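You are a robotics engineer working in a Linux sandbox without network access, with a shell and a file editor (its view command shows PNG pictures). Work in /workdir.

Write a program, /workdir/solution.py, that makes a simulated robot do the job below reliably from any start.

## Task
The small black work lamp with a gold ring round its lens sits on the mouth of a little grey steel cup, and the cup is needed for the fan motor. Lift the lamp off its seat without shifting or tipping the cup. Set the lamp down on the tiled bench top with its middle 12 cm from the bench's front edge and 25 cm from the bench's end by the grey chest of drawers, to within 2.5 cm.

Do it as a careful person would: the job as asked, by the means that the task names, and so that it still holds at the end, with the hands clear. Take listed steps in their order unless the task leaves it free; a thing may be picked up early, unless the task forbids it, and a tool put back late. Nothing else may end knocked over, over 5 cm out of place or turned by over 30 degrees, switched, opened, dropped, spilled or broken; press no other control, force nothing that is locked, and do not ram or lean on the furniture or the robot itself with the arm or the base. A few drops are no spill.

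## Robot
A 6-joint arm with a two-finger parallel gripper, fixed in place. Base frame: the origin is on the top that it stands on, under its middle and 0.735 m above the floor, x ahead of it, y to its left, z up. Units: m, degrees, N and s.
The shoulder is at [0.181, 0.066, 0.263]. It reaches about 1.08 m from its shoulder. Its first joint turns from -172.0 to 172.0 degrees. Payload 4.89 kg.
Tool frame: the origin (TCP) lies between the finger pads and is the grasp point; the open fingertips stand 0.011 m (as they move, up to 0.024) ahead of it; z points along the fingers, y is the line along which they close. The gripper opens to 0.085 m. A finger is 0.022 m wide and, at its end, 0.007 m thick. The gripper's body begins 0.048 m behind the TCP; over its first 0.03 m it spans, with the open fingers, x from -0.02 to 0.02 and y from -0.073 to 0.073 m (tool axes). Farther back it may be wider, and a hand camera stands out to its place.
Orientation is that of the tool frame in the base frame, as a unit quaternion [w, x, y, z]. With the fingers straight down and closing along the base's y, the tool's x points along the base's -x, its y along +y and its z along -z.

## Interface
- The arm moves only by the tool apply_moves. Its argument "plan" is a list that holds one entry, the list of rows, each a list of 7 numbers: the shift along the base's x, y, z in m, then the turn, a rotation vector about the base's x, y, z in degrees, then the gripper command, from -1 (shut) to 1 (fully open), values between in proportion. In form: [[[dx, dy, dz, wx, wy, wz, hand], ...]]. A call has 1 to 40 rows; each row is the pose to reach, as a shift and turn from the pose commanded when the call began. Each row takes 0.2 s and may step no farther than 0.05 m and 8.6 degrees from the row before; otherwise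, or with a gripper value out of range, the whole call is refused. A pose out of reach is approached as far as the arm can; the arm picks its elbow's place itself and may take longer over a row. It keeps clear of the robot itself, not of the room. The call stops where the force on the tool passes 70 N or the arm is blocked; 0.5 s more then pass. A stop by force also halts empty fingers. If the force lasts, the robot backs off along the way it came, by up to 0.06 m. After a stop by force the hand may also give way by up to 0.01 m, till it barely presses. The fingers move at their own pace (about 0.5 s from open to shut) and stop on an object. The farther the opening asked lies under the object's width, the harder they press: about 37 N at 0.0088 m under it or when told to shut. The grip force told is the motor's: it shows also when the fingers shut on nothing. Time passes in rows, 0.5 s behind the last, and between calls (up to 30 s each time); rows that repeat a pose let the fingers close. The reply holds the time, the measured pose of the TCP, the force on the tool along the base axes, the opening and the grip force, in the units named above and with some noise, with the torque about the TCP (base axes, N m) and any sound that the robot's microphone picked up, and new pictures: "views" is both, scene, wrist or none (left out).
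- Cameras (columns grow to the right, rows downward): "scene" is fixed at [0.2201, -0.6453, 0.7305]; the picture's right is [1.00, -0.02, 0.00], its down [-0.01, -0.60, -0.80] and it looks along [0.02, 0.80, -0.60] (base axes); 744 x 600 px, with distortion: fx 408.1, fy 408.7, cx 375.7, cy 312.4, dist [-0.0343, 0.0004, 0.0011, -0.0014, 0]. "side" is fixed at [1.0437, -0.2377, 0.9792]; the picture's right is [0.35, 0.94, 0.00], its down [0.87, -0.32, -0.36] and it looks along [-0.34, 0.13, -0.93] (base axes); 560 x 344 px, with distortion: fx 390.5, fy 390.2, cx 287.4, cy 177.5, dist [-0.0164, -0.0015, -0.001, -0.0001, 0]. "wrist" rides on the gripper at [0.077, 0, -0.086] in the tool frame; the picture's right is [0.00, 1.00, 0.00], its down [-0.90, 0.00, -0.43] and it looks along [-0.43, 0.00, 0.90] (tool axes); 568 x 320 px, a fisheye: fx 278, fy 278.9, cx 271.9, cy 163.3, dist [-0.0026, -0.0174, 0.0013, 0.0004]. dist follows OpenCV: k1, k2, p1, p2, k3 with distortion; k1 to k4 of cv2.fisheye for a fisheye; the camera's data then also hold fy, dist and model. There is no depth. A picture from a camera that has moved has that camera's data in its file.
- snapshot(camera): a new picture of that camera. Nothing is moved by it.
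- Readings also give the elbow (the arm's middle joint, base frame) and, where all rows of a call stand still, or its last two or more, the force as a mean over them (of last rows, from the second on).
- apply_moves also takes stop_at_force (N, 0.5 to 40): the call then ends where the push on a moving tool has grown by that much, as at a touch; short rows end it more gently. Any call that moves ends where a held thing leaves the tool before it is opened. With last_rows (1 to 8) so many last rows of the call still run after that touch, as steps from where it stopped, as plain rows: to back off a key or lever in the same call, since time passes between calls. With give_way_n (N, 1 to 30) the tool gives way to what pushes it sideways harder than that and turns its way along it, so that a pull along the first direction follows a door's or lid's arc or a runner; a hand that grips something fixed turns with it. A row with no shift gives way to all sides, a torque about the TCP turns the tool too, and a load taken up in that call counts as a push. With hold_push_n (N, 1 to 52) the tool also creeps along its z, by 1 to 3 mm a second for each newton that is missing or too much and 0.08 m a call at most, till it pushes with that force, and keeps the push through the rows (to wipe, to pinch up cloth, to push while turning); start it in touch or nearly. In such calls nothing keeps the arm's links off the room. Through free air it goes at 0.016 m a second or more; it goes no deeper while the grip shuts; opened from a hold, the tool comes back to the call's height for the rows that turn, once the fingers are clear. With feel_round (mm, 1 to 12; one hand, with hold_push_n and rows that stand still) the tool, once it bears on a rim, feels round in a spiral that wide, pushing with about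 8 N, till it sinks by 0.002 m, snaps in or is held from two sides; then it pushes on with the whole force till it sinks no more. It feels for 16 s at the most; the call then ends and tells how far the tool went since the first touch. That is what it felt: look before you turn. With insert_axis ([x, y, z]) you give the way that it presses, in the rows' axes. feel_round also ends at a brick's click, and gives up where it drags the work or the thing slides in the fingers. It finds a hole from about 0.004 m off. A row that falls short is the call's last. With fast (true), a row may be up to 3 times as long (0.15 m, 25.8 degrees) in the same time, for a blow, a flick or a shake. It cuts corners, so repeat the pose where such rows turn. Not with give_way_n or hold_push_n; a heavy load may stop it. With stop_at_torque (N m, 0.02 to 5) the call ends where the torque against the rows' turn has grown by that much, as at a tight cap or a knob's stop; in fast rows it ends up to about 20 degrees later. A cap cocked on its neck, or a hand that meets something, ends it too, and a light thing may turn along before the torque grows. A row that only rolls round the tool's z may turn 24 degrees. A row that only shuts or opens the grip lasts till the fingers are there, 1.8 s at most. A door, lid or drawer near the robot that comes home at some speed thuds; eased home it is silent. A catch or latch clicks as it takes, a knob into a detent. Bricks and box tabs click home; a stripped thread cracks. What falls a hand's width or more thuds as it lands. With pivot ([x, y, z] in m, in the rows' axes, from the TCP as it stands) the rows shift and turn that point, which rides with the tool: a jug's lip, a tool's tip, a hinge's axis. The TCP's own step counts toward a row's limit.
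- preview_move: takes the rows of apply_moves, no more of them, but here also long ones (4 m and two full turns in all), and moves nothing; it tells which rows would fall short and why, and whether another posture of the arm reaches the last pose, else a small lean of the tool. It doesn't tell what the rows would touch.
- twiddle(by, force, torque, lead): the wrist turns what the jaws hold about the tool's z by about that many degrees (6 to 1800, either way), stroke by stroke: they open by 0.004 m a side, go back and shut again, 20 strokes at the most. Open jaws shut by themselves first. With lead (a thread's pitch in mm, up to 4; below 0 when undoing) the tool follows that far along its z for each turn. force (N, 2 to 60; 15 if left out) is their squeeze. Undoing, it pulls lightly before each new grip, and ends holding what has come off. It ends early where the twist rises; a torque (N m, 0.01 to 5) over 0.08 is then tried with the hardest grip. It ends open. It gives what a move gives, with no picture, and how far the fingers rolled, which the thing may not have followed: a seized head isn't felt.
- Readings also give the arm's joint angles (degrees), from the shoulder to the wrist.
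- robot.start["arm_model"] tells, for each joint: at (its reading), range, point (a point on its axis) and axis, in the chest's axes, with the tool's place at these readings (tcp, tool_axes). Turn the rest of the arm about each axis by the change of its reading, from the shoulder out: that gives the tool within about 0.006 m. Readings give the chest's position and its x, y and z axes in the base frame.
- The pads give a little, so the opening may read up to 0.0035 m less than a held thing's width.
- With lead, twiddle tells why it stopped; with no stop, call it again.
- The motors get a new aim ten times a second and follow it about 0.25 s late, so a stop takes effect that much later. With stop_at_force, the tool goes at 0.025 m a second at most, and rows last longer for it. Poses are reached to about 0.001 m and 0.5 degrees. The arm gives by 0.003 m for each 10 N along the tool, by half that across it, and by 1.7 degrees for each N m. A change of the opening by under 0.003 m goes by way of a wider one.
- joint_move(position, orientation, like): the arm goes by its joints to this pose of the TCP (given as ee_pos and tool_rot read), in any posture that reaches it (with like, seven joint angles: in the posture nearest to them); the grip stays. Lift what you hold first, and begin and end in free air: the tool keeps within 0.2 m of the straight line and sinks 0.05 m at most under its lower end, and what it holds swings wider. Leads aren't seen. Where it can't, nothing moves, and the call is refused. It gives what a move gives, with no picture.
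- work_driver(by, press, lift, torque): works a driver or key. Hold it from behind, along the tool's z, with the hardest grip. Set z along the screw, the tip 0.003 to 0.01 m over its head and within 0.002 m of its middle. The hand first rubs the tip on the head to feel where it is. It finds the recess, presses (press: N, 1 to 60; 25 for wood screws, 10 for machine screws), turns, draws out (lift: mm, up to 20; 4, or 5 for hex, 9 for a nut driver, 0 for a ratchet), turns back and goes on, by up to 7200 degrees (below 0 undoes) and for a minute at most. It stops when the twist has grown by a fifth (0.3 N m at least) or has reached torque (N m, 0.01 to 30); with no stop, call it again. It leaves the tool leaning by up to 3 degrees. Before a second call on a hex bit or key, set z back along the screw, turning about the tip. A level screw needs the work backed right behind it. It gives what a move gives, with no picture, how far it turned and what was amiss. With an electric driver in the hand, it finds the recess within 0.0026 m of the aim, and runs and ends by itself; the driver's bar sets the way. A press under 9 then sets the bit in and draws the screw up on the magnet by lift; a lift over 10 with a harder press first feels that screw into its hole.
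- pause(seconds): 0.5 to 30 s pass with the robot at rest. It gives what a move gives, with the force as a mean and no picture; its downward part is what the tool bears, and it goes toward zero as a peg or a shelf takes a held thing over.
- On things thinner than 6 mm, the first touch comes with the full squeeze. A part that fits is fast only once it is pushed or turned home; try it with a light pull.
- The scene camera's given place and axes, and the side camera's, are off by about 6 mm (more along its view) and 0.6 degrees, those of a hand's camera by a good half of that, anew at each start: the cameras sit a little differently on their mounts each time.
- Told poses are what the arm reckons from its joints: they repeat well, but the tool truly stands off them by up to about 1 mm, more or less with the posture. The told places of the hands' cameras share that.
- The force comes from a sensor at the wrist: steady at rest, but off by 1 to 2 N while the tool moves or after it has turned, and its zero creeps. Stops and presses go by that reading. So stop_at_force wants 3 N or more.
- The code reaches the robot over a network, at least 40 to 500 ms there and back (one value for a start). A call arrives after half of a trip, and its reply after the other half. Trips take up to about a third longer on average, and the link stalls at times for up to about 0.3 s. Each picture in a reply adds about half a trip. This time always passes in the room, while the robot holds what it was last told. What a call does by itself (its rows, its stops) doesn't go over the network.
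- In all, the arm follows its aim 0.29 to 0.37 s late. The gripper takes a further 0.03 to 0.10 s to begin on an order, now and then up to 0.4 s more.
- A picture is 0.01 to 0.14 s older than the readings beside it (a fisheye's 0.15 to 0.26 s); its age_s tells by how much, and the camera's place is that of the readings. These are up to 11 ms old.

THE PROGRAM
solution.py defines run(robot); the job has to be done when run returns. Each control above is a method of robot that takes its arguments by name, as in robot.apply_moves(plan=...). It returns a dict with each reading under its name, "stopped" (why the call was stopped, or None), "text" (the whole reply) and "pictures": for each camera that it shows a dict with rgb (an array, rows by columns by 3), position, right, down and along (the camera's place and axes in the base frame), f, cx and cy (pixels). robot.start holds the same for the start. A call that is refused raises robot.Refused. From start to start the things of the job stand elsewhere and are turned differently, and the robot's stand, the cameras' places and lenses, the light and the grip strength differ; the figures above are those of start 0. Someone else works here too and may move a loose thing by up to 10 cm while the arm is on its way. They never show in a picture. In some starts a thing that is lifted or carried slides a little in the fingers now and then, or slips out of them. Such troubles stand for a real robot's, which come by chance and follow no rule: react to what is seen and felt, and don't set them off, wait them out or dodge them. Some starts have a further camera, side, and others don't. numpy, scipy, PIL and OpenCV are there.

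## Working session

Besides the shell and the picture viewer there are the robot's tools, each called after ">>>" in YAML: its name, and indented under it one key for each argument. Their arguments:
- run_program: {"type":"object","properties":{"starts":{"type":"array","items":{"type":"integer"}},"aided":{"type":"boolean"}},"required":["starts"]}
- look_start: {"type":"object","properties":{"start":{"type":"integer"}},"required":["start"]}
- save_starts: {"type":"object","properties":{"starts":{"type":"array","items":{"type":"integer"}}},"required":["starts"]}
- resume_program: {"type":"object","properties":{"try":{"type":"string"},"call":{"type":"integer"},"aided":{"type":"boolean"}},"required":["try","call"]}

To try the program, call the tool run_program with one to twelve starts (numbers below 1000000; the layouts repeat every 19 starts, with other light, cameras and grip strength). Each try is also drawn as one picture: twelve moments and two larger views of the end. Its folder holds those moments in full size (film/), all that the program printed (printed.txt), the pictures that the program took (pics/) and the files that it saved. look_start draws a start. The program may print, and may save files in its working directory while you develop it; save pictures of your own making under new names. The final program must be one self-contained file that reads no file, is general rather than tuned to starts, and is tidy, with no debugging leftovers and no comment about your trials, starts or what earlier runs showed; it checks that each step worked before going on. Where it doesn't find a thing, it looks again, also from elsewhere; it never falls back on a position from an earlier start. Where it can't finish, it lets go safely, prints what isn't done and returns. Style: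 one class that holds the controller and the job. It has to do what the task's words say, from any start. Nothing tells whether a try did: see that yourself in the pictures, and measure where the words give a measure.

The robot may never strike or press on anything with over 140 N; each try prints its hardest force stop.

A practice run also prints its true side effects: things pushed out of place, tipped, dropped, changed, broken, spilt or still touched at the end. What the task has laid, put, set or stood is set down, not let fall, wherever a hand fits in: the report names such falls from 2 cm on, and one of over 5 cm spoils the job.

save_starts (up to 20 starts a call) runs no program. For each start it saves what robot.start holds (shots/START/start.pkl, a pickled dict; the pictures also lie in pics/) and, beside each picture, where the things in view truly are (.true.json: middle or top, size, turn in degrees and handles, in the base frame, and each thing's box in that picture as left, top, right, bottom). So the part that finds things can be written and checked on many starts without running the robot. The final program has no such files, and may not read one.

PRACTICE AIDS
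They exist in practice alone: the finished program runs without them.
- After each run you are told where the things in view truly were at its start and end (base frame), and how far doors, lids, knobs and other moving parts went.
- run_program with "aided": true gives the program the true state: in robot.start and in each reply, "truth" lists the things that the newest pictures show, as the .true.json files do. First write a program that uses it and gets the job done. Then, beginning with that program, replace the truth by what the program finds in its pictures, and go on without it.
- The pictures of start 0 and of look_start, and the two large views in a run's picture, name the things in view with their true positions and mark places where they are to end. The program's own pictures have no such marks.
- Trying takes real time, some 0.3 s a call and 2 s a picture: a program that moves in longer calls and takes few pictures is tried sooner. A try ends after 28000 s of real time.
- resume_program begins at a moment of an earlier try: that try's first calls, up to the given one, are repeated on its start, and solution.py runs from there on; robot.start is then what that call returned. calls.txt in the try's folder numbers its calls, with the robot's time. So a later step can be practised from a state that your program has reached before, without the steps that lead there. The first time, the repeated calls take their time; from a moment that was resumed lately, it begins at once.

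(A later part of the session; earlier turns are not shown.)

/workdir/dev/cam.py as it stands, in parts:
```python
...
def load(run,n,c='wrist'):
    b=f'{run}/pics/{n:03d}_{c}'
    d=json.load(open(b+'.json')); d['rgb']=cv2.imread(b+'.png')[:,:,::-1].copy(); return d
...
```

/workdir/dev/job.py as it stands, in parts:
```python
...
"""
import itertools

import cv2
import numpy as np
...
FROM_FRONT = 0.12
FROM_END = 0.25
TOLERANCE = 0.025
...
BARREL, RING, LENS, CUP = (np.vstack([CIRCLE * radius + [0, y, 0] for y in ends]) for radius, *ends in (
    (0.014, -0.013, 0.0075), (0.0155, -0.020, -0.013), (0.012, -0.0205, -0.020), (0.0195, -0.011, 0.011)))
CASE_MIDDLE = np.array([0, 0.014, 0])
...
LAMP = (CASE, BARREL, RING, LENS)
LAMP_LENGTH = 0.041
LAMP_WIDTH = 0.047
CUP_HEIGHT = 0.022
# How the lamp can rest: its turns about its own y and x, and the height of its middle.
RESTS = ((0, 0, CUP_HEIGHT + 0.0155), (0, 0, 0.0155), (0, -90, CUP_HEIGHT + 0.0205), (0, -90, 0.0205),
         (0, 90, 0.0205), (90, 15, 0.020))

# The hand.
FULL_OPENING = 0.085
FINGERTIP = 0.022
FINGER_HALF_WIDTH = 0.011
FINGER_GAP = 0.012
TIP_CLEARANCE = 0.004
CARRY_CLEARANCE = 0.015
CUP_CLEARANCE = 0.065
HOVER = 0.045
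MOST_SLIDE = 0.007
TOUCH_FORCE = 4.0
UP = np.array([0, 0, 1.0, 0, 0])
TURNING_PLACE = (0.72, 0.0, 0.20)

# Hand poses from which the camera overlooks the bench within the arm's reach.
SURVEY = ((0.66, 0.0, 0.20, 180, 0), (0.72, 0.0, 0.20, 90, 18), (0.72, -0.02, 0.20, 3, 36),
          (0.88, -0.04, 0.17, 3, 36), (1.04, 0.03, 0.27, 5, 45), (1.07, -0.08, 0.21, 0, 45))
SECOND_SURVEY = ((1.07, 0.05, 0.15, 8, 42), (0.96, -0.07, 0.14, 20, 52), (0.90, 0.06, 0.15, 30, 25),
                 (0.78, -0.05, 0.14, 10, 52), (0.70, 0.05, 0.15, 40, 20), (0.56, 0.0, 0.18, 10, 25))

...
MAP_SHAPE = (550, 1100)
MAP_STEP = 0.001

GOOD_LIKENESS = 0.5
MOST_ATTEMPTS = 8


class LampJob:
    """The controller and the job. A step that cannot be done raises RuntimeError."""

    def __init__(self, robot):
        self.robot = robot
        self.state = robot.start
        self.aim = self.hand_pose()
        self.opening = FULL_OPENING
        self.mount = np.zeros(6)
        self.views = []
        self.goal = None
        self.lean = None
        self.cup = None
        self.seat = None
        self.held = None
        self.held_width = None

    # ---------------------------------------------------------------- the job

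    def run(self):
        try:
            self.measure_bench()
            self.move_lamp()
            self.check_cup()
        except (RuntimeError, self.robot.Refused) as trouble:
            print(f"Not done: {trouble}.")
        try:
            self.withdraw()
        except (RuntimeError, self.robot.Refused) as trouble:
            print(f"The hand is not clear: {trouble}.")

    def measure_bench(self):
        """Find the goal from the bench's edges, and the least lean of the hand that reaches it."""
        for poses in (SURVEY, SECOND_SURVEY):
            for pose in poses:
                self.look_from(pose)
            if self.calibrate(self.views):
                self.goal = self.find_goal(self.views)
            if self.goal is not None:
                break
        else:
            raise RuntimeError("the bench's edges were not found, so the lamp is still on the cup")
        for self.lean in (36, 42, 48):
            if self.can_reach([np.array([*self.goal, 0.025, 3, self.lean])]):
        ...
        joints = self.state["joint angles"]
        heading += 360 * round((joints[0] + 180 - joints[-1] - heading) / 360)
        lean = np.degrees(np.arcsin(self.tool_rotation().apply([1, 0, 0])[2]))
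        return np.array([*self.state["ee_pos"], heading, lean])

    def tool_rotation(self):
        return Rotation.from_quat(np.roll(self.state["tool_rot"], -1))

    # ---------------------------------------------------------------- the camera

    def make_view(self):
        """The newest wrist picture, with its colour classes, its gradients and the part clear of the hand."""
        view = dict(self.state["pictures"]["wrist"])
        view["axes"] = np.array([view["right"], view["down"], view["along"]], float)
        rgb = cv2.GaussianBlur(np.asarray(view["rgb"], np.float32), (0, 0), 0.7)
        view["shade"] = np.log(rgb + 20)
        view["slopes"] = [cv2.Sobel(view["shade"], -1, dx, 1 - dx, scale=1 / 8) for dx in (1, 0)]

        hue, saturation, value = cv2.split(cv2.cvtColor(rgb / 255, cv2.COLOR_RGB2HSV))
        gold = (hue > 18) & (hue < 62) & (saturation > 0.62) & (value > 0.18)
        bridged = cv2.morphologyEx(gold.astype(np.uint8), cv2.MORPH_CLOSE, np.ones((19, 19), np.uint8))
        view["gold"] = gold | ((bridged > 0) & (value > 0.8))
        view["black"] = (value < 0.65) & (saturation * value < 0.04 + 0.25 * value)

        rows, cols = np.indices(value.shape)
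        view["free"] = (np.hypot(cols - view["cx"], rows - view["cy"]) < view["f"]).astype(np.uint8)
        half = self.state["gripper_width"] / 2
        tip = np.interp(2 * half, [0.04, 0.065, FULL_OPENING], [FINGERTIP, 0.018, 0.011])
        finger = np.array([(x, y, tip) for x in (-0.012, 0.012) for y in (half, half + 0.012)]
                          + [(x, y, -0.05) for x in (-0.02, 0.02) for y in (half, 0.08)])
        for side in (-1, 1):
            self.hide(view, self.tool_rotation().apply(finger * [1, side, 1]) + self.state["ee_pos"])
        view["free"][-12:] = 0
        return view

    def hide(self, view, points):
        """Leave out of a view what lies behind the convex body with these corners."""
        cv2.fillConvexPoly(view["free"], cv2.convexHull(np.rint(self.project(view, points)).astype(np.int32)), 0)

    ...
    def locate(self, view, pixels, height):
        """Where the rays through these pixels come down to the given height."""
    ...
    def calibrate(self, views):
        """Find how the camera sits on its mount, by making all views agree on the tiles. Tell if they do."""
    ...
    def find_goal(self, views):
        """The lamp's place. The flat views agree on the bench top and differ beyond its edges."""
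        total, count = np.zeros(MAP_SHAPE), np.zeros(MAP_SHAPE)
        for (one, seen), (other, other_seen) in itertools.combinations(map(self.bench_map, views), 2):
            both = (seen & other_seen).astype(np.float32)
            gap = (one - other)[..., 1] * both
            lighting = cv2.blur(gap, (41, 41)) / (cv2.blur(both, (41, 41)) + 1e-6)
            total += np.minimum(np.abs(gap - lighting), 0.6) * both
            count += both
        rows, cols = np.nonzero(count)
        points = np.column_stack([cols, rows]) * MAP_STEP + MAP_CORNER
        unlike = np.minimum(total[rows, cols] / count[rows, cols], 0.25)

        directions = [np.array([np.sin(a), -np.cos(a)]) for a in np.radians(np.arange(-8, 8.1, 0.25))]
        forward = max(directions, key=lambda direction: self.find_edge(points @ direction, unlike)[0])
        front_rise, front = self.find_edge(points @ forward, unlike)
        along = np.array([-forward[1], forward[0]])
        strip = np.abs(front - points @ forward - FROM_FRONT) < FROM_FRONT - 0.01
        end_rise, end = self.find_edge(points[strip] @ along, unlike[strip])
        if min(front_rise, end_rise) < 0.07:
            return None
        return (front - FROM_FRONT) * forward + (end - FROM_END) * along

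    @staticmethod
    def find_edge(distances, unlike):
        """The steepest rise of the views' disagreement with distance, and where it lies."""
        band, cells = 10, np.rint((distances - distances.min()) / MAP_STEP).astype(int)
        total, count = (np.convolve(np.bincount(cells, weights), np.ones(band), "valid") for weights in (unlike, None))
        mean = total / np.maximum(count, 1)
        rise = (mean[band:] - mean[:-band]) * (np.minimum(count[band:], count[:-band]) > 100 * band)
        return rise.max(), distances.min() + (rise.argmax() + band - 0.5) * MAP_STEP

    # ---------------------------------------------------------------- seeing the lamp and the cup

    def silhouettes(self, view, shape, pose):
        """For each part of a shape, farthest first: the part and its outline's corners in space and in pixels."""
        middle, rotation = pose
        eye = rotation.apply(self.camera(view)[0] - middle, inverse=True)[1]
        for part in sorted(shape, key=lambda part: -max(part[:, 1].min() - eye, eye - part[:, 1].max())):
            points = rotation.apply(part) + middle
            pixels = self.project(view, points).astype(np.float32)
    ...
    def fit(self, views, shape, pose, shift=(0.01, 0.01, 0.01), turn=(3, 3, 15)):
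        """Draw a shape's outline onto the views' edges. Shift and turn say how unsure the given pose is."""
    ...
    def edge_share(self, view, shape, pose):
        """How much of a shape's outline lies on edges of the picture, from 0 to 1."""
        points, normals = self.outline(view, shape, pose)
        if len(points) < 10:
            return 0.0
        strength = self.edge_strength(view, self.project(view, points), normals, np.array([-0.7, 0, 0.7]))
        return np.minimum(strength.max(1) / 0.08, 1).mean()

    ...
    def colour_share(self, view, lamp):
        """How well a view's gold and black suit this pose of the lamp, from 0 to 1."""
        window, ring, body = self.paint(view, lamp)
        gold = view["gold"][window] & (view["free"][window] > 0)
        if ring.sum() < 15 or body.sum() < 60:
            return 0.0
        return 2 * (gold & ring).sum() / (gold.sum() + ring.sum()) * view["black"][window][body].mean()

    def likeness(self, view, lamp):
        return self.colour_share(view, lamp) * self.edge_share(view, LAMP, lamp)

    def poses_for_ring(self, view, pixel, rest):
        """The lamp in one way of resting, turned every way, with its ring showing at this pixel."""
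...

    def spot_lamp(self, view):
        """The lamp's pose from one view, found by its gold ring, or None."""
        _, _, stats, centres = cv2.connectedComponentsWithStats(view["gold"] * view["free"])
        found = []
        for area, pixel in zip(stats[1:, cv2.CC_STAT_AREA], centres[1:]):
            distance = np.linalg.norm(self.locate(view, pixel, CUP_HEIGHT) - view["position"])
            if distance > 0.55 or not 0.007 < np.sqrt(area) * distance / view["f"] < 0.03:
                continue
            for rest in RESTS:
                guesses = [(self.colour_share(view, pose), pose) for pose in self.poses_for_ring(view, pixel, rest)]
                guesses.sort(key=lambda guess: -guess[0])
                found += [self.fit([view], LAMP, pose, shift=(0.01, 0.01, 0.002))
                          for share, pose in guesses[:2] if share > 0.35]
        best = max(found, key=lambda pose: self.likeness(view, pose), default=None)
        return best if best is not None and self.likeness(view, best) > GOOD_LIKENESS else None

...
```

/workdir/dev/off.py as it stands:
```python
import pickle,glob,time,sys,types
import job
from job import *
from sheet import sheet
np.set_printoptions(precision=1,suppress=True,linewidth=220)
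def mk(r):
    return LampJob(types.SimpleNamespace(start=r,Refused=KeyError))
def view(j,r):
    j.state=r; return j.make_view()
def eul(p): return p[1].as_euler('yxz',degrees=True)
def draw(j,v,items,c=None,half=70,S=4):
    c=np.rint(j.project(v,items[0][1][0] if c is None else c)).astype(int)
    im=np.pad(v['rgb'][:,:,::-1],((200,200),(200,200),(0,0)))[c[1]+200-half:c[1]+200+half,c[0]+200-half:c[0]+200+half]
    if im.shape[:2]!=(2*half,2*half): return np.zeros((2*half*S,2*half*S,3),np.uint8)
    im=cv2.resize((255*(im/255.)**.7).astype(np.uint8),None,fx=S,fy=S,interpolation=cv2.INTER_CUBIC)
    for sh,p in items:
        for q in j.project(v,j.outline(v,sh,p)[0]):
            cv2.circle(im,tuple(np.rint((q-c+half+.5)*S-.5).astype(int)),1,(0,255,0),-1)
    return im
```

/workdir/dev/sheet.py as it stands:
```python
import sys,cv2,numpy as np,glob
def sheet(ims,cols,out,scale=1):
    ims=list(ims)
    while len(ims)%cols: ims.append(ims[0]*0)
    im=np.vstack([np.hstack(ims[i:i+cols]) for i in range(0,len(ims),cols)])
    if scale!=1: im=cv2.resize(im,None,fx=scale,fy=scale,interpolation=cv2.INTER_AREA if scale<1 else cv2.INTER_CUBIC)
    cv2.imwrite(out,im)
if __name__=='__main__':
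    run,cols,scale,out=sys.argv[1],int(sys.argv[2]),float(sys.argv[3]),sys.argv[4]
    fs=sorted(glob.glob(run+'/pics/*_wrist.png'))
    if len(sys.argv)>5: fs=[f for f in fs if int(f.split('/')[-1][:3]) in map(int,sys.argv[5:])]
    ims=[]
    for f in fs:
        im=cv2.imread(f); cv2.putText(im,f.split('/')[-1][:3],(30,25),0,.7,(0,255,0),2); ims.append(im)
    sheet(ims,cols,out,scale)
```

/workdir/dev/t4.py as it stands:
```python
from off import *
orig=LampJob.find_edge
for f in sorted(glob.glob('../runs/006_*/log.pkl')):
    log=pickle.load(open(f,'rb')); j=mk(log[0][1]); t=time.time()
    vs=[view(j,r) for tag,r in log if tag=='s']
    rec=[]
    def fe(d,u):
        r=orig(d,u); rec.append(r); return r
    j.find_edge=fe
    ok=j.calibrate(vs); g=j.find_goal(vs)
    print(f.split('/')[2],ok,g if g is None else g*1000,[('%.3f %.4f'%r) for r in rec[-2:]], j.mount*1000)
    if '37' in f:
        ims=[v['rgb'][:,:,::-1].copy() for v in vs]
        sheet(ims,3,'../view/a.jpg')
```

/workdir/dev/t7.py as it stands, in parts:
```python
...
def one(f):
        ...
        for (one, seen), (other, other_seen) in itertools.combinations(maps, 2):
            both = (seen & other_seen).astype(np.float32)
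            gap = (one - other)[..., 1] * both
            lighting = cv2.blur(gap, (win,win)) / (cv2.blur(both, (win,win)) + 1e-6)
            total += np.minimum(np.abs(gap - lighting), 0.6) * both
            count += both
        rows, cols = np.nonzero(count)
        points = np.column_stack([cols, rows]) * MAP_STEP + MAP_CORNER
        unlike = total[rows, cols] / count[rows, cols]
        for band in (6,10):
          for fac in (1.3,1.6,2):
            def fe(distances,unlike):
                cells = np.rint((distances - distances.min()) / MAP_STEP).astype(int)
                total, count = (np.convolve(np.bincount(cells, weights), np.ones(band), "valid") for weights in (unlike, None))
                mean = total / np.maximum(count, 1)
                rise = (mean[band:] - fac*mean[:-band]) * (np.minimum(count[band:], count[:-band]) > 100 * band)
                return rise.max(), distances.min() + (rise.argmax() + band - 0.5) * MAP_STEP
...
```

```bash
cd /workdir/dev && python3 - <<'E'
s=open('job.py').read()
def between(a,b,new):
    global s
    i=s.index(a); k=s.index(b,i) if b else len(s)
    s=s[:i]+new+s[k:]

between("# The hand.","# Hand poses from which",'''# The hand.
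FULL_OPENING = 0.085
FINGERTIP = 0.022
FINGER_HALF_WIDTH = 0.011
FINGER_THICKNESS = 0.009
SQUEEZE = 0.011
TOUCH_FORCE = 4.0
LEANS = (36, 42, 48)
UP = np.array([0, 0, 1.0, 0, 0])

# Room that is kept, and the place in free air where the wrist makes its large turns.
TIP_CLEARANCE = 0.004
BENCH_CLEARANCE = 0.015
RIM_CLEARANCE = 0.018
CUP_CLEARANCE = 0.06
HOVER = 0.045
TURNING_PLACE = (0.72, 0.0, 0.20)

''')
between("GOOD_LIKENESS = 0.5","class LampJob",'''GOOD_LIKENESS = 0.5
MOST_SLIDE = 0.007
MOST_ATTEMPTS = 10


''')
between("    def __init__(self, robot):","    # ---------------------------------------------------------------- the camera",'''    def __init__(self, robot):
        self.robot = robot
        self.state = robot.start
        self.opening = FULL_OPENING
        self.mount = np.zeros(6)
        self.views = []
        self.goal = None
        self.lean = None
        self.cup = None
        self.grasp = None
        self.held = None

    # ---------------------------------------------------------------- the job

    def run(self):
        try:
            self.measure_bench()
            seat = self.move_lamp()
            self.check_cup(seat)
        except (RuntimeError, self.robot.Refused) as trouble:
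            print(f"Not done: {trouble}.")
        finally:
            self.withdraw()

    def measure_bench(self):
        """Find the goal from the bench's edges, and the least lean of the hand that reaches it."""
        for poses in (SURVEY, SECOND_SURVEY):
            for pose in poses:
                self.look_from(pose)
            if self.calibrate(self.views):
                self.goal = self.find_goal(self.views)
            if self.goal is not None:
                break
        else:
            raise RuntimeError("the bench's edges were not found, so the lamp is still on the cup")
        self.lean = next((lean for lean in LEANS if self.can_reach(np.array([*self.goal, 0.025, 3, lean]))), None)
        if self.lean is None:
            raise RuntimeError("the lamp's place is out of reach, so it is still on the cup")

    def move_lamp(self):
        """Take the lamp from wherever it is seen, till it is seen to stand at the goal. Tell where its seat was."""
        seat = None
        for attempts_left in range(MOST_ATTEMPTS, -1, -1):
            lamp = self.find_lamp()
            if self.grasp is None:
                seat = self.cup = self.find_cup(lamp[0][:2] + lamp[1].apply(SEAT)[:2], lamp)[0]
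            miss = np.linalg.norm(lamp[0][:2] - self.goal)
            if miss < 0.7 * TOLERANCE and self.underside(lamp) < CUP_HEIGHT / 4:
                print(f"The lamp stands on the bench, {1000 * miss:.0f} mm from its place.")
                return seat
            if attempts_left and self.pick_up(lamp):
                self.carry()
            self.let_go()
        raise RuntimeError("the lamp could not be brought to its place")

    def check_cup(self, seat):
        self.look_at(np.array([*seat, CUP_HEIGHT]))
        place, seen = self.find_cup(seat)
        if not seen or np.linalg.norm(place - seat) > 0.008:
            raise RuntimeError("the lamp is at its place, but the cup does not stand as it stood")
        print("The cup stands where it stood.")

    def withdraw(self):
        try:
            self.let_go()
            x, y, _, heading, lean = self.hand_pose()
            self.travel(np.array([0.95 * x, y, TURNING_PLACE[2], heading, lean]))
        except (RuntimeError, self.robot.Refused) as trouble:
            print(f"Not done: the hand is not drawn clear, as {trouble}.")

    # ---------------------------------------------------------------- handling the lamp

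    def grasps(self, lamp):
        """Ways to grip the lamp with the fingers clear of the cup and the bench, each with its cost."""
        middle, rotation = lamp
        support = CUP_HEIGHT if self.underside(lamp) > CUP_HEIGHT / 2 else 0.0
        holds = [(np.zeros(3), rotation.apply([0, 1, 0]), LAMP_LENGTH),
                 (CASE_MIDDLE, rotation.apply([1, 0, 0]), LAMP_WIDTH)]
        if rotation.apply([0, -1, 0])[2] > 0.9:
            holds[0] = (RING.mean(0), np.array([-middle[1], middle[0], 0]), RING_WIDTH)
        for (rank, (spot, axis, width)), side, skew, shift, gap in itertools.product(
                enumerate(holds), (-90, 90), (0, 4, -4, 9, -9), (0, 0.007, -0.007), (0.012, 0.005)):
            heading = (np.degrees(np.arctan2(axis[1], axis[0])) + side + skew + 12) % 360 - 12
            ahead, across = Rotation.from_euler("z", heading, degrees=True).as_matrix()[:2, :2].T
            spot = middle + rotation.apply(spot)
            height = max(support + TIP_CLEARANCE + self.tip_depth(), spot[2])
            place = spot[:2] + (shift - 0.4 * (height - spot[2])) * ahead
            to_cup = np.abs((self.cup - place) @ np.transpose([ahead, across]))
            to_finger = np.abs(to_cup - [0, (width + FINGER_THICKNESS + gap) / 2])
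            room = np.linalg.norm(np.maximum(to_finger - [0.02, (FINGER_THICKNESS + gap) / 2], 0)) - CUP_RADIUS
            if abs(axis[2]) < 0.4 and (room > 0 or height - self.tip_depth() > CUP_HEIGHT):
                cost = 3 * rank + abs(heading) / 60 + abs(skew) / 5 + abs(shift) / 0.005 - gap / 0.005
                yield cost, Grasp(np.array([*place, height, heading, self.lean]), width, width + 2 * gap)

    def tip_depth(self):
        """How far the leaning fingers reach below the TCP."""
        return FINGERTIP * np.cos(np.radians(self.lean)) + FINGER_HALF_WIDTH * np.sin(np.radians(self.lean))

    def pick_up(self, lamp):
        """Grip the lamp if it still stands as it was seen. Tell whether it is gripped."""
        ranked = sorted(self.grasps(lamp), key=lambda option: option[0])
        grasp = next((grasp for _, grasp in ranked if self.can_reach(grasp.pose)), None)
        if grasp is None:
            raise RuntimeError("the fingers cannot get at the lamp, so it is not at its place")
        self.travel(grasp.pose + HOVER * UP)
        self.set_opening(grasp.opening)
        if self.see_again(lamp) is None or not self.move(grasp.pose, 0.005, stop_at_force=TOUCH_FORCE + 2):
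            return False
        seen = self.see_again(lamp)
        if seen is None:
            return False
        self.move(grasp.pose + [*(seen[0] - lamp[0])[:2], 0, 0, 0])
        self.grasp = grasp
        self.set_opening(grasp.width - SQUEEZE)
        self.held = self.to_hand(seen)
        return self.gripping()

    def gripping(self):
        return abs(self.state["gripper_width"] - self.grasp.width) < 0.005

    def carry(self):
        """Lift the lamp and bring it over the goal, low but clear of the cup. End early if it slides."""
        gripped_at = self.held[0]
        target = self.goal
        away = np.linalg.norm(target - self.cup)
        if away < CUP_CLEARANCE:
            target = target + (target - self.cup) / away * min(CUP_CLEARANCE - away, 0.55 * TOLERANCE)
        final_heading = self.heading_at_goal()
        lamp = self.held_lamp()
        for _ in range(30):
            start, way = lamp[0][:2], target - lamp[0][:2]
            shares = np.linspace(0, 1, 100)
            near_cup = np.linalg.norm(start + shares[:, None] * way - self.cup, axis=1) < CUP_CLEARANCE
            share = min(shares[~near_cup & (shares * np.linalg.norm(way) > 0.08)], default=1.0)
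            height = CUP_HEIGHT + RIM_CLEARANCE if near_cup[shares <= share].any() else BENCH_CLEARANCE
            rise, hand = height - self.underside(lamp), self.hand_pose()
            if np.linalg.norm(way) < 0.005:
                return
            if abs(rise) > 0.005:
                arrived = self.move(hand + rise * UP, 0.004)
            else:
                arrived = self.move(hand + share * np.array([*way, 0, final_heading - hand[3], 0]), 0.02)
            lamp = self.see_in_hand() if self.gripping() else None
            if not arrived or lamp is None or np.linalg.norm(self.held[0] - gripped_at) > MOST_SLIDE:
                return

    def heading_at_goal(self):
        """The heading nearest to the present one with which the hand gets down to the goal."""
        present = self.hand_pose()[3]
        for heading in sorted((present, 3, 12, 25, 335, 343), key=lambda heading: abs(heading - present)):
            if self.can_reach(np.array([*self.goal, 0.025, heading, self.lean])):
                return heading
        raise RuntimeError("the lamp's place is out of reach")

    def let_go(self):
        """Lower what the hand holds till it touches down, open the fingers and rise clear of it."""
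        if self.held is not None:
            if self.state["gripper_width"] > self.opening + 0.002:
                self.touch_down()
            self.set_opening(self.grasp.opening)
            self.held = None
        hand = self.hand_pose()
        if hand[2] < 2 * HOVER:
            self.move(hand + (2.2 * HOVER - hand[2]) * UP, 0.012)
        self.set_opening(FULL_OPENING)

    def touch_down(self):
        """Go down till the lamp bears. A touch that comes too early counts only if it comes again."""
        for _ in range(3):
            hand = self.hand_pose()
            if self.move(hand - (hand[2] - self.tip_depth() + 0.003) * UP, 0.0015, stop_at_force=TOUCH_FORCE):
                return
            lamp = self.held_lamp()
            support = CUP_HEIGHT if np.linalg.norm(lamp[0][:2] - self.cup) < 2 * CUP_RADIUS else 0.0
            if self.underside(lamp) < support + 0.005 or hand[2] - self.hand_pose()[2] < 0.003:
                return

    def to_hand(self, pose):
        back = self.tool_rotation().inv()
        return back.apply(pose[0] - self.state["ee_pos"]), back * pose[1]

    def held_lamp(self):
        return self.state["ee_pos"] + self.tool_rotation().apply(self.held[0]), self.tool_rotation() * self.held[1]

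    # ---------------------------------------------------------------- moving

    def hand_pose(self):
        """The measured hand pose, its heading unwound so that it tells the wrist's turn."""
        across = self.tool_rotation().apply([0, 1, 0])
        heading = np.degrees(np.arctan2(across[0], -across[1]))
        joints = self.state["joint angles"]
        heading += 360 * round((joints[0] + 180 - joints[-1] - heading) / 360)
        lean = np.degrees(np.arcsin(self.tool_rotation().apply([1, 0, 0])[2]))
        return np.array([*self.state["ee_pos"], heading, lean])

    def tool_rotation(self):
        return Rotation.from_quat(np.roll(self.state["tool_rot"], -1))

    def row(self, pose):
        turn = Rotation.from_euler("xyz", [180, -pose[4], pose[3]], degrees=True) * self.tool_rotation().inv()
        grip = 2 * self.opening / FULL_OPENING - 1
        return np.r_[pose[:3] - self.state["ee_pos"], turn.as_rotvec(degrees=True), grip].tolist()

    @staticmethod
    def steps(start, end, length, angle):
        """Poses on the straight way between two hand poses, at most this length and angle apart."""
        way = end - start
        count = max(np.linalg.norm(way[:3]) / length, np.linalg.norm(way[3:]) / angle)
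        return np.linspace(start, end, int(count) + 2)[1:]

    def move(self, pose, step=0.04, **options):
        """Go straight to a hand pose. Tell whether the hand went all the way."""
        poses = self.steps(self.hand_pose(), pose, step, 6)
        for first in range(0, len(poses), 28):
            rows = [self.row(pose) for pose in poses[first:first + 28]]
            self.state = self.robot.apply_moves(plan=[rows + 2 * rows[-1:]], **options)
            if self.state["stopped"]:
                return False
        return True

    def route(self, pose):
        """The corners of the way to a hand pose through free air, from the present pose on."""
        hand = self.hand_pose()
        if abs(pose[3] - hand[3]) < 60:
            return [hand, pose]
        return [hand, np.r_[TURNING_PLACE, hand[3:]], np.r_[TURNING_PLACE, pose[3:]], pose]

    def can_reach(self, pose):
        """Whether the arm gets to a hand pose, with some turn of the wrist to spare."""
        corners = self.route(pose) + [pose + [0, 0, 0, spare, 0] for spare in (-3, 3)]
        poses = np.vstack([self.steps(start, end, 0.3, 30) for start, end in zip(corners, corners[1:])])
        return "fall short" not in self.robot.preview_move(plan=[[self.row(pose) for pose in poses]])["text"]

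    def travel(self, pose):
        for corner in self.route(pose)[1:]:
            if not self.move(corner):
                raise RuntimeError(f"the arm was held up on its way ({self.state['stopped']})")

    def set_opening(self, opening):
        """Open or shut the fingers in small steps."""
        count = int(abs(opening - self.opening) / 0.004)
        if count:
            widths = [*np.linspace(self.opening, opening, count + 1)[1:], opening]
            self.state = self.robot.apply_moves(plan=[[[0] * 6 + [float(2 * w / FULL_OPENING - 1)] for w in widths]])
            self.opening = opening

    # ---------------------------------------------------------------- looking

    def look(self):
        self.views.append(self.make_view(self.robot.snapshot(camera="wrist")["pictures"]["wrist"]))
        return self.views[-1]

    def look_from(self, pose):
        """Take a view from a hand pose, or from as near to it as the arm reaches."""
        for retreat in (0, 0.02, 0.05, 0.1, 0.2):
            nearer = np.array(pose) - [retreat, 0, 0, 0, 0]
            if self.can_reach(nearer):
                self.travel(nearer)
                break
        return self.look()

    def look_at(self, spot):
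        """Replace the views by two close ones of a spot: from aslant and from above."""
        self.views = []
        heading = np.degrees(np.arctan2(spot[1], spot[0])) + 3
        for back, height in ((0.075, 0.11), (0.005, 0.097)):
            self.look_from((spot[0] - back, spot[1], height, heading, self.lean))

    def find_lamp(self):
        """The lamp's pose from close views. It is sought in the views at hand, then all over the bench."""
        for pose in (None, *SURVEY[2:], *SECOND_SURVEY, *SURVEY[1::-1]):
            self.look() if pose is None else self.look_from(pose)
            for _ in range(3):
                glimpses = (self.spot_lamp([view], 0.7 * GOOD_LIKENESS) for view in reversed(self.views))
                glimpse = next((lamp for lamp in glimpses if lamp is not None), None)
                if glimpse is None:
                    break
                self.look_at(glimpse[0])
                lamp = self.spot_lamp(self.views, GOOD_LIKENESS)
                if lamp is not None:
                    return lamp
            self.views = []
        raise RuntimeError("the lamp was not found")

    def see_again(self, lamp):
        """The lamp's pose from a new view, or None if it no longer stands where it was seen."""
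        view = self.look()
        seen = self.fit([view], LAMP, lamp, shift=(0.005, 0.005, 0.001), turn=(1, 1, 3))
        unmoved = np.linalg.norm(seen[0] - lamp[0]) < 0.005 and (seen[1] * lamp[1].inv()).magnitude() < 0.1
        return seen if unmoved and self.likeness(view, seen) > GOOD_LIKENESS else None

    def see_in_hand(self):
        """The gripped lamp's pose from a new view, or None if it is not seen between the fingers."""
        self.views = []
        view = self.look()
        middle, rotation = self.held_lamp()
        slides = [(0, 0, 0), (0, 0, -0.01), *self.tool_rotation().apply([(0, 0, 0.005), (0, 0, 0.012)])]
        fits = [self.fit([view], LAMP, (middle + slide, rotation), turn=(3, 3, 3)) for slide in slides]
        seen = max(fits, key=lambda lamp: self.likeness(view, lamp))
        if self.likeness(view, seen) < GOOD_LIKENESS:
            return None
        self.held = self.to_hand((seen[0], rotation))
        return self.held_lamp()

''')
s=s.replace('''    def make_view(self):
        """The newest wrist picture, with its colour classes, its gradients and the part clear of the hand."""
        view = dict(self.state["pictures"]["wrist"])''','''    def make_view(self, picture):
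        """A new wrist picture, with its colour classes, its gradients and the part clear of the hand."""
        view = dict(picture)''')
s=s.replace("cv2.blur(gap, (41, 41)) / (cv2.blur(both, (41, 41))","cv2.blur(gap, (151, 151)) / (cv2.blur(both, (151, 151))")
s=s.replace("unlike = np.minimum(total[rows, cols] / count[rows, cols], 0.25)","unlike = total[rows, cols] / count[rows, cols]")
between("        front_rise, front = self.find_edge","    # ---------------------------------------------------------------- seeing the lamp",'''        rise, front = self.find_edge(points @ forward, unlike)
        if rise < LEAST_EDGE_RISE:
            return None
        along = np.array([-forward[1], forward[0]])
        strip = np.abs(front - points @ forward - FROM_FRONT) < FROM_FRONT - 0.01
        rise, end = self.find_edge(points[strip] @ along, unlike[strip])
        if rise < LEAST_EDGE_RISE:
            return None
        return (front - FROM_FRONT) * forward + (end - FROM_END) * along

    @staticmethod
    def find_edge(distances, unlike):
        """The clearest step from agreement to disagreement with distance, and where it lies."""
        cells = np.rint((distances - distances.min()) / MAP_STEP).astype(int)
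        total, count = (np.bincount(cells, weights, 100).cumsum() for weights in (unlike, None))
        edges = np.arange(50, len(count) - 10)
        sizes, sums = (np.abs(tally[edges + [[10], [-10], [-50]]] - tally[edges]) for tally in (count, total))
        outside, inside, deep_inside = sums / np.maximum(sizes, 1)
        rise = (outside - inside - deep_inside) * (sizes.min(0) > 1000)
        return rise.max(), distances.min() + (edges[rise.argmax()] + 0.5) * MAP_STEP

''')
between("    def spot_lamp(self, view):",None,'''    def spot_lamp(self, views, least):
        """The pose of the lamp, found by its gold ring, that has at least this likeness in all views, or None."""
        view, found = views[-1], []
        _, _, stats, centres = cv2.connectedComponentsWithStats(view["gold"] * view["free"])
        for area, pixel in zip(stats[1:, cv2.CC_STAT_AREA], centres[1:]):
            distance = np.linalg.norm(self.locate(view, pixel, CUP_HEIGHT) - view["position"])
            if distance > 0.55 or not 0.007 < np.sqrt(area) * distance / view["f"] < 0.03:
                continue
            for rest in RESTS:
                guesses = [(self.colour_share(view, pose), pose) for pose in self.poses_for_ring(view, pixel, rest)]
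                guesses.sort(key=lambda guess: -guess[0])
                found += [self.fit([view], LAMP, pose, shift=(0.01, 0.01, 0.002))
                          for share, pose in guesses[:2] if share > 0.35]
        if len(views) > 1:
            found = [self.fit(views, LAMP, pose) for pose in found]
        scores = [min(self.likeness(view, pose) for view in views) for pose in found]
        return found[np.argmax(scores)] if max(scores, default=0) > least else None

    def find_cup(self, near, lamp=None):
        """Where the cup stands, sought near a place and past the lamp, and whether its outline was seen there."""
        views = [dict(view, free=view["free"].copy()) for view in self.views]
        for view, part in itertools.product(views, LAMP if lamp else ()):
            self.hide(view, lamp[0] + lamp[1].apply(1.08 * part))
        fits = [self.fit(views, [CUP], (np.array([*(near + shift), CUP_HEIGHT / 2]), UPRIGHT),
                         shift=(0.005, 0.005, 0.0005), turn=(0.1, 0.1, 0.1))
                for shift in itertools.product((-0.005, 0, 0.005), repeat=2)]
        scores = [np.mean([self.edge_share(view, [CUP], pose) for view in views]) for pose in fits]
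        seen = max(scores) > GOOD_LIKENESS
        return fits[np.argmax(scores)][0][:2] if seen else near, seen

    @staticmethod
    def underside(lamp):
        return lamp[0][2] + lamp[1].apply(np.vstack(LAMP))[:, 2].min()


def run(robot):
    LampJob(robot).run()
''')
s=s.replace("import itertools\n","import itertools\nfrom collections import namedtuple\n")
s=s.replace("CUP_HEIGHT = 0.022\n",'''RING_WIDTH = 0.031
CUP_HEIGHT = 0.022
CUP_RADIUS = 0.02
UPRIGHT = Rotation.from_euler("x", 90, degrees=True)
SEAT = np.array([0, 0.006, 0])
''')
s=s.replace("MAP_STEP = 0.001\n","MAP_STEP = 0.001\nLEAST_EDGE_RISE = 0.05\n")
s=s.replace("MOST_ATTEMPTS = 10\n",'MOST_ATTEMPTS = 10\n\nGrasp = namedtuple("Grasp", "pose width opening")\n')
open('job.py','w').write(s)
o=open('off.py').read().replace("j.make_view()","j.make_view(r['pictures']['wrist'])")
open('off.py','w').write(o)
E
python3 t4.py
cat > t8.py <<'E'
from off import *
ims=[]
for f in sorted(glob.glob('../runs/006_*/log.pkl')):
    log=pickle.load(open(f,'rb')); j=mk(log[0][1]); t=time.time()
    vs=[view(j,r) for tag,r in log if tag=='s']
    ok=j.calibrate(vs); print(f.split('/')[2],end=' ')
    T=log[0][1]['truth']; L=np.array(T[0]['centre']); C=np.array([t for t in T if t['name']=='steel motor cap'][0]['centre'])
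    j.views=[view(j,r) for tag,r in log if tag=='hover']; t=time.time()
    p=j.spot_lamp(j.views,.5); print((p[0]-L)*1000,eul(p),[round(j.likeness(v,p),2) for v in j.views],round(j.underside(p)*1000,1),round(time.time()-t,1),end=' ')
    c,seen=j.find_cup(p[0][:2]+p[1].apply(SEAT)[:2],p); print('cup',(c-C[:2])*1000,seen,(C-L)*1000,round(time.time()-t,1))
    ims+=[draw(j,v,[([CUP],(np.r_[c,.011],UPRIGHT))],half=60,S=4) for v in j.views]
sheet(ims[:8],4,'../view/a.jpg')
E
python3 t8.py
```

```text
006_start11 True [1088.5   -9.5] ['0.162 0.1295', '0.276 1.3385'] [ 0.1 -0.3 -0.5  3.7  1.  -2.1]
006_start13 True [1088.9   -8.7] ['0.154 0.1335', '0.250 1.3389'] [ 3.9  1.8 -9.6 -6.4  4.7  5.8]
006_start15 True [1039.5   -9.5] ['0.134 0.1295', '0.242 1.2895'] [ 1.1 -2.1  1.9  6.6 -2.   3.6]
006_start17 True [1089.    -9.8] ['0.153 0.1251', '0.254 1.3390'] [-3.3 -1.5 -5.   0.1 -2.5  7. ]
006_start19 True [1090.5   -9.5] ['0.157 0.1295', '0.239 1.3405'] [1.2 1.  1.3 1.1 2.1 5.3]
006_start20 True [1092.    -8.8] ['0.160 0.1241', '0.246 1.3420'] [-0.7  0.2  8.7  0.1 -0.6 -4.3]
006_start29 True [989.5 -11.5] ['0.064 0.1315', '0.241 1.2395'] [-0.4 -2.  -0.7  2.1  2.3 -1.7]
006_start31 True [1090.    -9.8] ['0.187 0.1251', '0.285 1.3400'] [-4.  -1.   0.1  6.2 -2.5 -3.3]
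006_start37 True [1091.5  -12.5] ['0.164 0.1325', '0.240 1.3415'] [ 0.7  3.6  3.9  2.2 -0.3  1.1]
006_start6 True [1091.    -9.8] ['0.173 0.1251', '0.270 1.3410'] [-0.9 -2.7  2.8  0.9 -1.2 -0.4]
006_start7 True [1089.5  -10.5] ['0.154 0.1305', '0.228 1.3395'] [ 1.2  2.6  7.1  7.  -1.1 -2.2]
006_start8 True [1088.9   -8.7] ['0.161 0.1335', '0.246 1.3389'] [ 3.7  3.8 -4.7 -1.6  2.8  1.7]
006_start11 [ 0.  -0.  -1.8] [ 1.3  2.  -0.1] [np.float64(0.74), np.float64(0.81)] 20.0 0.5 cup [0.5 1. ] True [  0.   6. -27.] 0.6
006_start13 Traceback (most recent call last):
  File "/workdir/dev/t8.py", line 7, in <module>
    T=log[0][1]['truth']; L=np.array(T[0]['centre']); C=np.array([t for t in T if t['name']=='steel motor cap'][0]['centre'])
                                                                 ~~~~~~~~~~~~~~~~~~~~~~~~~~~~~~~~~~~~~~~~~~~~~~^^^
IndexError: list index out of range
```

View /workdir/view/a.jpg

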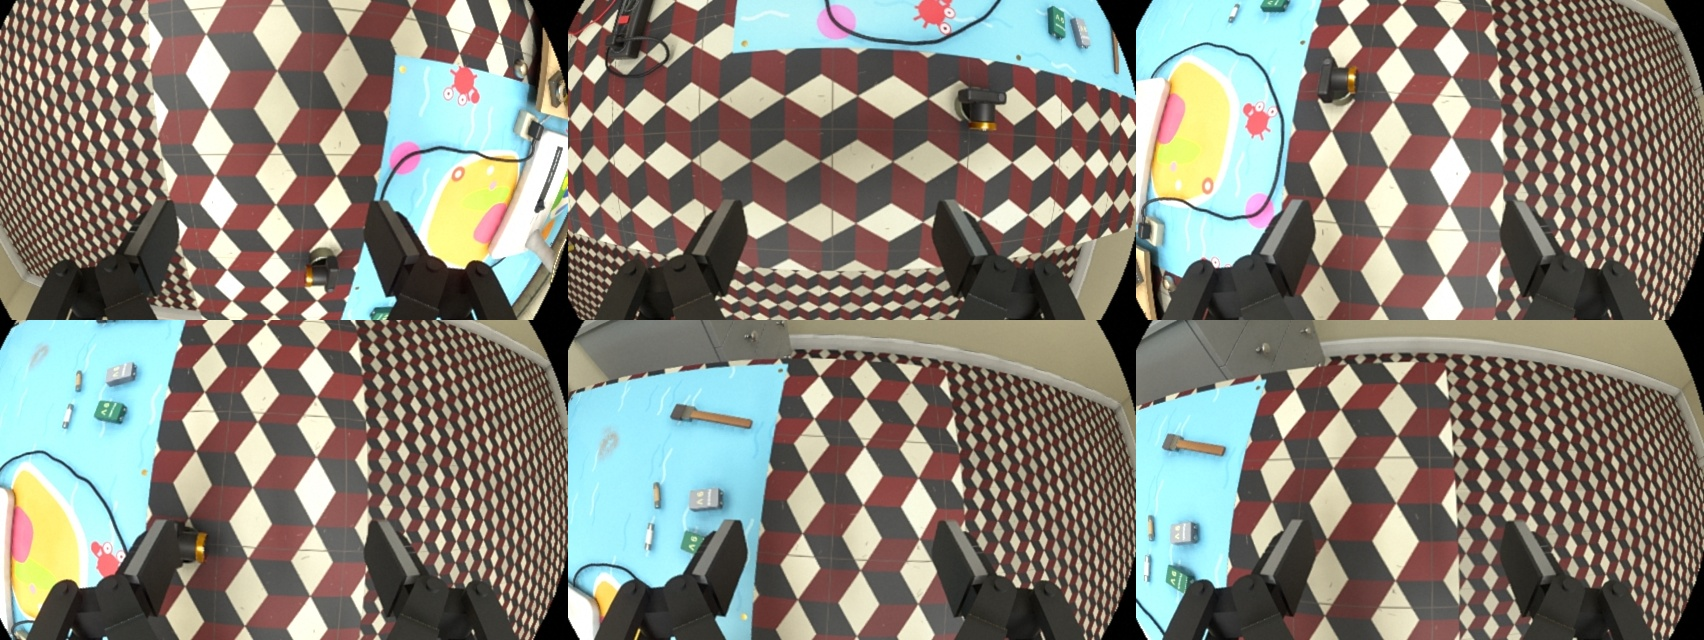

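```bash
cd /workdir/dev && python3 - <<'E'
s=open('job.py').read()
s=s.replace("gap = (one - other)[..., 1] * both","gap = cv2.blur((one - other).mean(2), (3, 3)) * both")
s=s.replace("rise = (outside - inside - deep_inside) *","rise = (outside - inside - 0.7 * deep_inside) *")
open('job.py','w').write(s)
s=open('t8.py').read().replace("T=log[0][1]['truth']","T=log[6][1]['truth']").replace("[round(j.likeness(v,p),2) for v in j.views]","[int(100*j.likeness(v,p)) for v in j.views]")
open('t8.py','w').write(s)
E
python3 t4.py; python3 t8.py
```

```text
006_start11 True [1088.5   -9.5] ['0.178 0.1295', '0.275 1.3385'] [ 0.1 -0.3 -0.5  3.7  1.  -2.1]
006_start13 True [1089.9   -8.7] ['0.171 0.1335', '0.248 1.3399'] [ 3.9  1.8 -9.6 -6.4  4.7  5.8]
006_start15 True [1039.5   -9.5] ['0.154 0.1295', '0.245 1.2895'] [ 1.1 -2.1  1.9  6.6 -2.   3.6]
006_start17 True [1089.    -9.8] ['0.170 0.1251', '0.252 1.3390'] [-3.3 -1.5 -5.   0.1 -2.5  7. ]
006_start19 True [1090.5   -9.5] ['0.172 0.1295', '0.239 1.3405'] [1.2 1.  1.3 1.1 2.1 5.3]
006_start20 True [1093.    -8.8] ['0.176 0.1241', '0.245 1.3430'] [-0.7  0.2  8.7  0.1 -0.6 -4.3]
006_start29 True [989.5 -11.5] ['0.094 0.1315', '0.238 1.2395'] [-0.4 -2.  -0.7  2.1  2.3 -1.7]
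006_start31 True [1090.    -9.8] ['0.201 0.1251', '0.279 1.3400'] [-4.  -1.   0.1  6.2 -2.5 -3.3]
006_start37 True [1091.5  -12.5] ['0.179 0.1325', '0.239 1.3415'] [ 0.7  3.6  3.9  2.2 -0.3  1.1]
006_start6 True [1091.    -9.8] ['0.187 0.1251', '0.269 1.3410'] [-0.9 -2.7  2.8  0.9 -1.2 -0.4]
006_start7 True [1089.5  -10.5] ['0.177 0.1305', '0.234 1.3395'] [ 1.2  2.6  7.1  7.  -1.1 -2.2]
006_start8 True [1088.9   -8.7] ['0.178 0.1335', '0.241 1.3389'] [ 3.7  3.8 -4.7 -1.6  2.8  1.7]
006_start11 [ 0.  -0.  -1.8] [ 1.3  2.  -0.1] [74, 80] 20.0 0.5 cup [0.5 1. ] True [  0.   6. -27.] 0.6
006_start13 [ 0.6  1.  -2.2] [ 0.3  3.6 -0. ] [73, 75] 19.1 0.5 cup [0.9 1.6] True [  0.   6. -27.] 0.6
006_start15 [ 0.1 -1.  -1.4] [0.7 1.3 0.2] [73, 78] 20.7 0.4 cup [0.2 0.2] True [  0.   6. -27.] 0.5
006_start17 [-0.4  0.1 -2.4] [ 0.7 -0.1 -0.3] [71, 78] 19.8 0.4 cup [-0.1  0.4] True [  0.   6. -27.] 0.5
006_start19 [-0.1  0.2 -1.6] [0.6 1.7 0. ] [78, 78] 20.3 0.4 cup [0.1 1. ] True [  0.   6. -27.] 0.6
006_start20 [ 1.1  0.3 -0.5] [ 1.3  0.4 -0.1] [81, 85] 21.6 0.4 cup [1.6 1.2] True [  0.   6. -27.] 0.6
006_start29 [-0.5 -1.9 -1.6] [1.1 0.4 0.1] [73, 75] 20.6 0.4 cup [-0.3 -1.2] True [  0.   6. -27.] 0.6
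006_start31 [ 0.8 -0.6 -1. ] [ 0.5 -0.1  0.1] [80, 85] 21.3 0.4 cup [1.1 0.2] True [  0.   6. -27.] 0.6
006_start37 [ 0.9 -2.4 -1.6] [-0.1  1.5  0.9] [79, 87] 20.4 0.4 cup [ 1.5 -1.8] True [  0.   6. -27.] 0.6
006_start6 [ 1.2 -0.6 -1.1] [ 1.2  0.5 -0. ] [84, 79] 21.0 0.5 cup [ 1.8 -0.2] True [  0.   6. -27.] 0.6
006_start7 [ 1.2 -1.1 -0.8] [101.1   2.8  -2.6] [79, 77] 12.1 0.4 cup [ 0.8 -0.5] True [  0.   6. -27.] 0.6
006_start8 [-0.5  0.7 -1.1] [ 0.3  1.4 -0.6] [73, 78] 20.9 0.4 cup [0.3 1.5] True [  0.   6. -27.] 0.5
```

View /workdir/view/a.jpg

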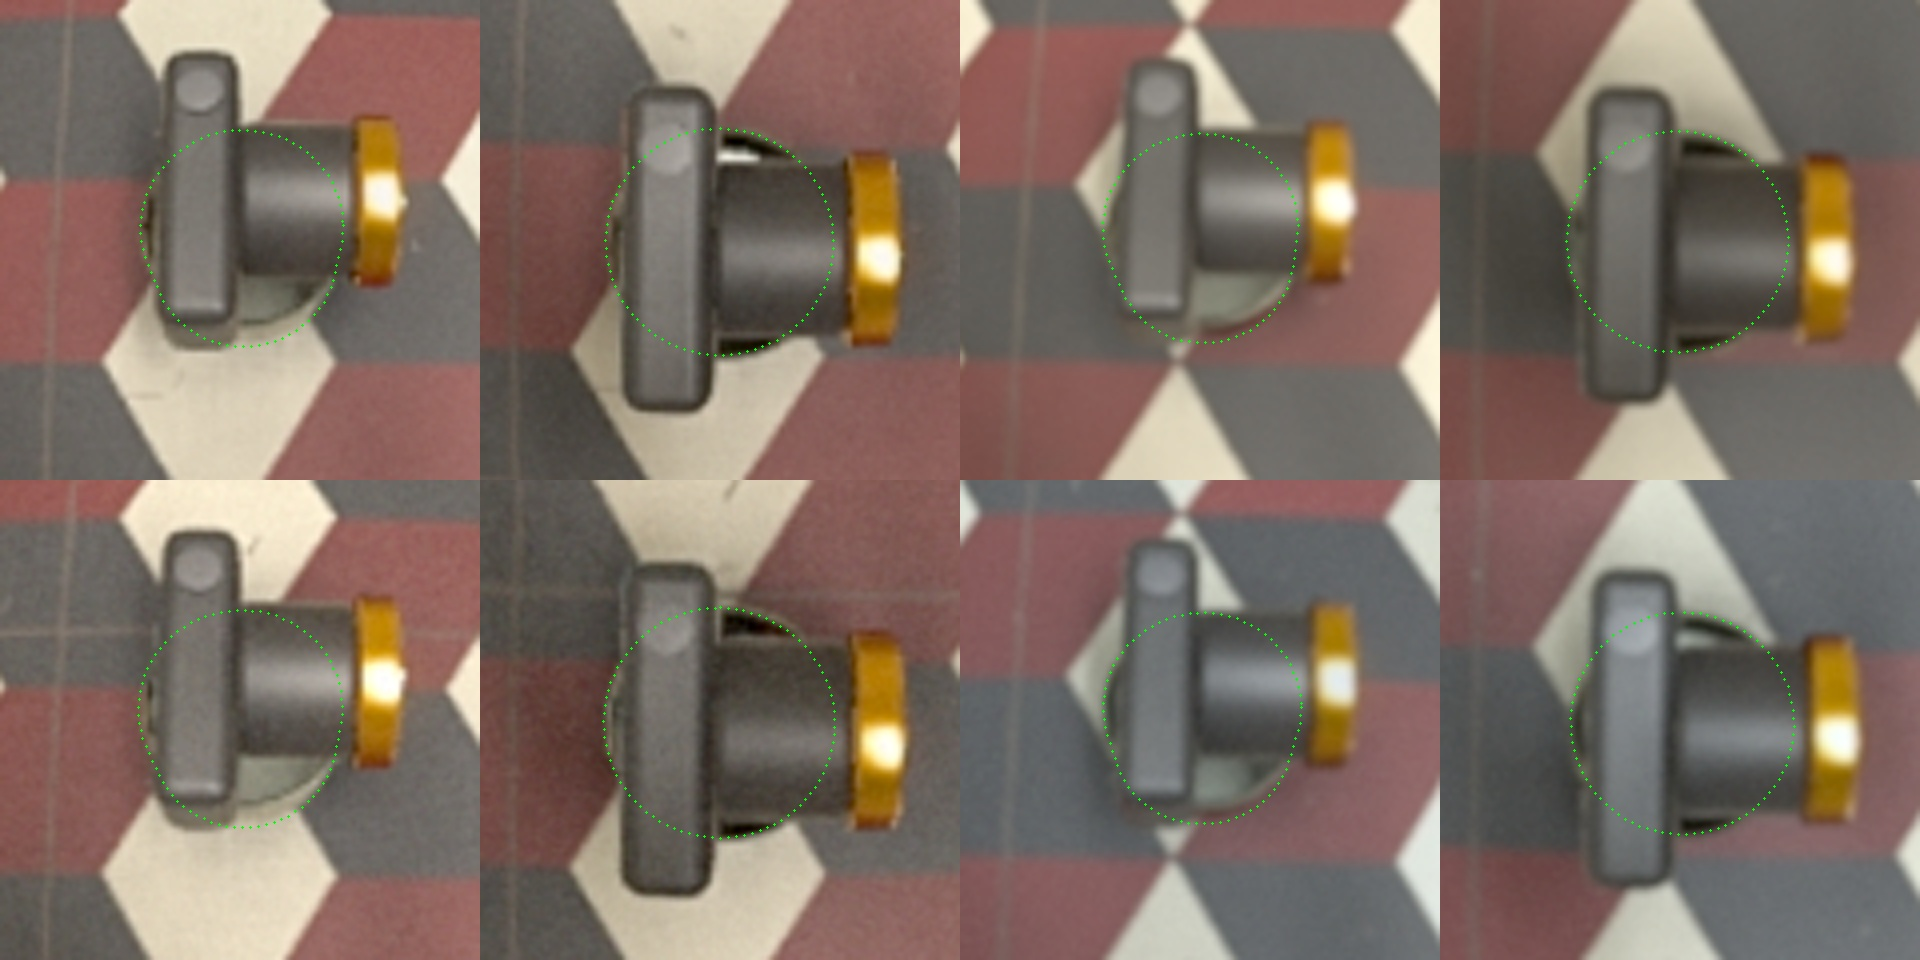

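```bash
cd /workdir/dev && python3 - <<'E'
s=open('job.py').read()
s=s.replace('''        scores = [min(self.likeness(view, pose) for view in views) for pose in found]
''','''        scores = [min(self.likeness(view, pose) for view in views)
                  - 15 * abs(self.underside(pose) - self.support(pose)) for pose in found]
''')
s=s.replace('''        return lamp[0][2] + lamp[1].apply(np.vstack(LAMP))[:, 2].min()
''','''        return lamp[0][2] + lamp[1].apply(np.vstack(LAMP))[:, 2].min()

    def support(self, lamp):
        """The height of what the lamp rests on: the cup's rim or the bench."""
        return CUP_HEIGHT if self.underside(lamp) > CUP_HEIGHT / 2 else 0.0
''')
s=s.replace('''        support = CUP_HEIGHT if self.underside(lamp) > CUP_HEIGHT / 2 else 0.0
        holds''','''        lowest = self.support(lamp) + TIP_CLEARANCE + self.tip_depth()
        holds''')
s=s.replace("height = max(support + TIP_CLEARANCE + self.tip_depth(), spot[2])","height = max(lowest, spot[2])")
open('job.py','w').write(s)
E
python3 t8.py | grep start7
cat > wrap.py <<'E'


def _fmt(x):
    if isinstance(x, Rotation): return 'R' + str(np.round(x.as_euler('yxz', degrees=True)).tolist())
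    if isinstance(x, np.ndarray): return str(np.round(x, 4).tolist())
    if isinstance(x, dict): return 'v'
    if isinstance(x, (tuple, list)): return '(' + ' '.join(map(_fmt, x)) + ')'
    if isinstance(x, float): return '%.4f' % x
    return str(x)
_log = []
def _wrap(name):
    f = getattr(LampJob, name)
    def g(self, *a, **k):
        r = f(self, *a, **k); extra = ''
        if name in ('move', 'set_opening'):
            s = self.state; extra = f"t={s['clock']} at {_fmt(self.hand_pose())} w={s['gripper_width']} f={s.get('mean force')} {(s['stopped'] or '')[:150]} {[v for q, v in s.items() if 'sound' in q or 'heard' in q]}"
        if name in ('see_again', 'see_in_hand') and r is not None: extra = '%.2f' % self.likeness(self.views[-1], r) + (_fmt(self.held[0]) if self.held else '')
        if name == 'spot_lamp' and r is not None: extra = _fmt([self.likeness(v, r) for v in a[0]])
        if name == 'calibrate': extra = _fmt(self.mount)
        if not (name == 'can_reach' and r): _log.append(f"{name} {_fmt(a)} -> {_fmt(r)} {extra}")
        return r
    setattr(LampJob, name, g)
for _n in 'move set_opening can_reach calibrate find_goal spot_lamp find_cup see_again see_in_hand pick_up heading_at_goal'.split(): _wrap(_n)
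def run(robot):
    _log.clear()
    try: LampJob(robot).run()
    finally: open('log.txt', 'w').write('\n'.join(_log) + '\n')
E
cat job.py wrap.py > ../solution.py
```

```text
006_start7 [ 0.7 -1.6 -0.8] [-0.2  0.2  0.1] [77, 83] 21.6 0.4 cup [ 1.  -0.7] True [  0.   6. -27.] 0.6
```

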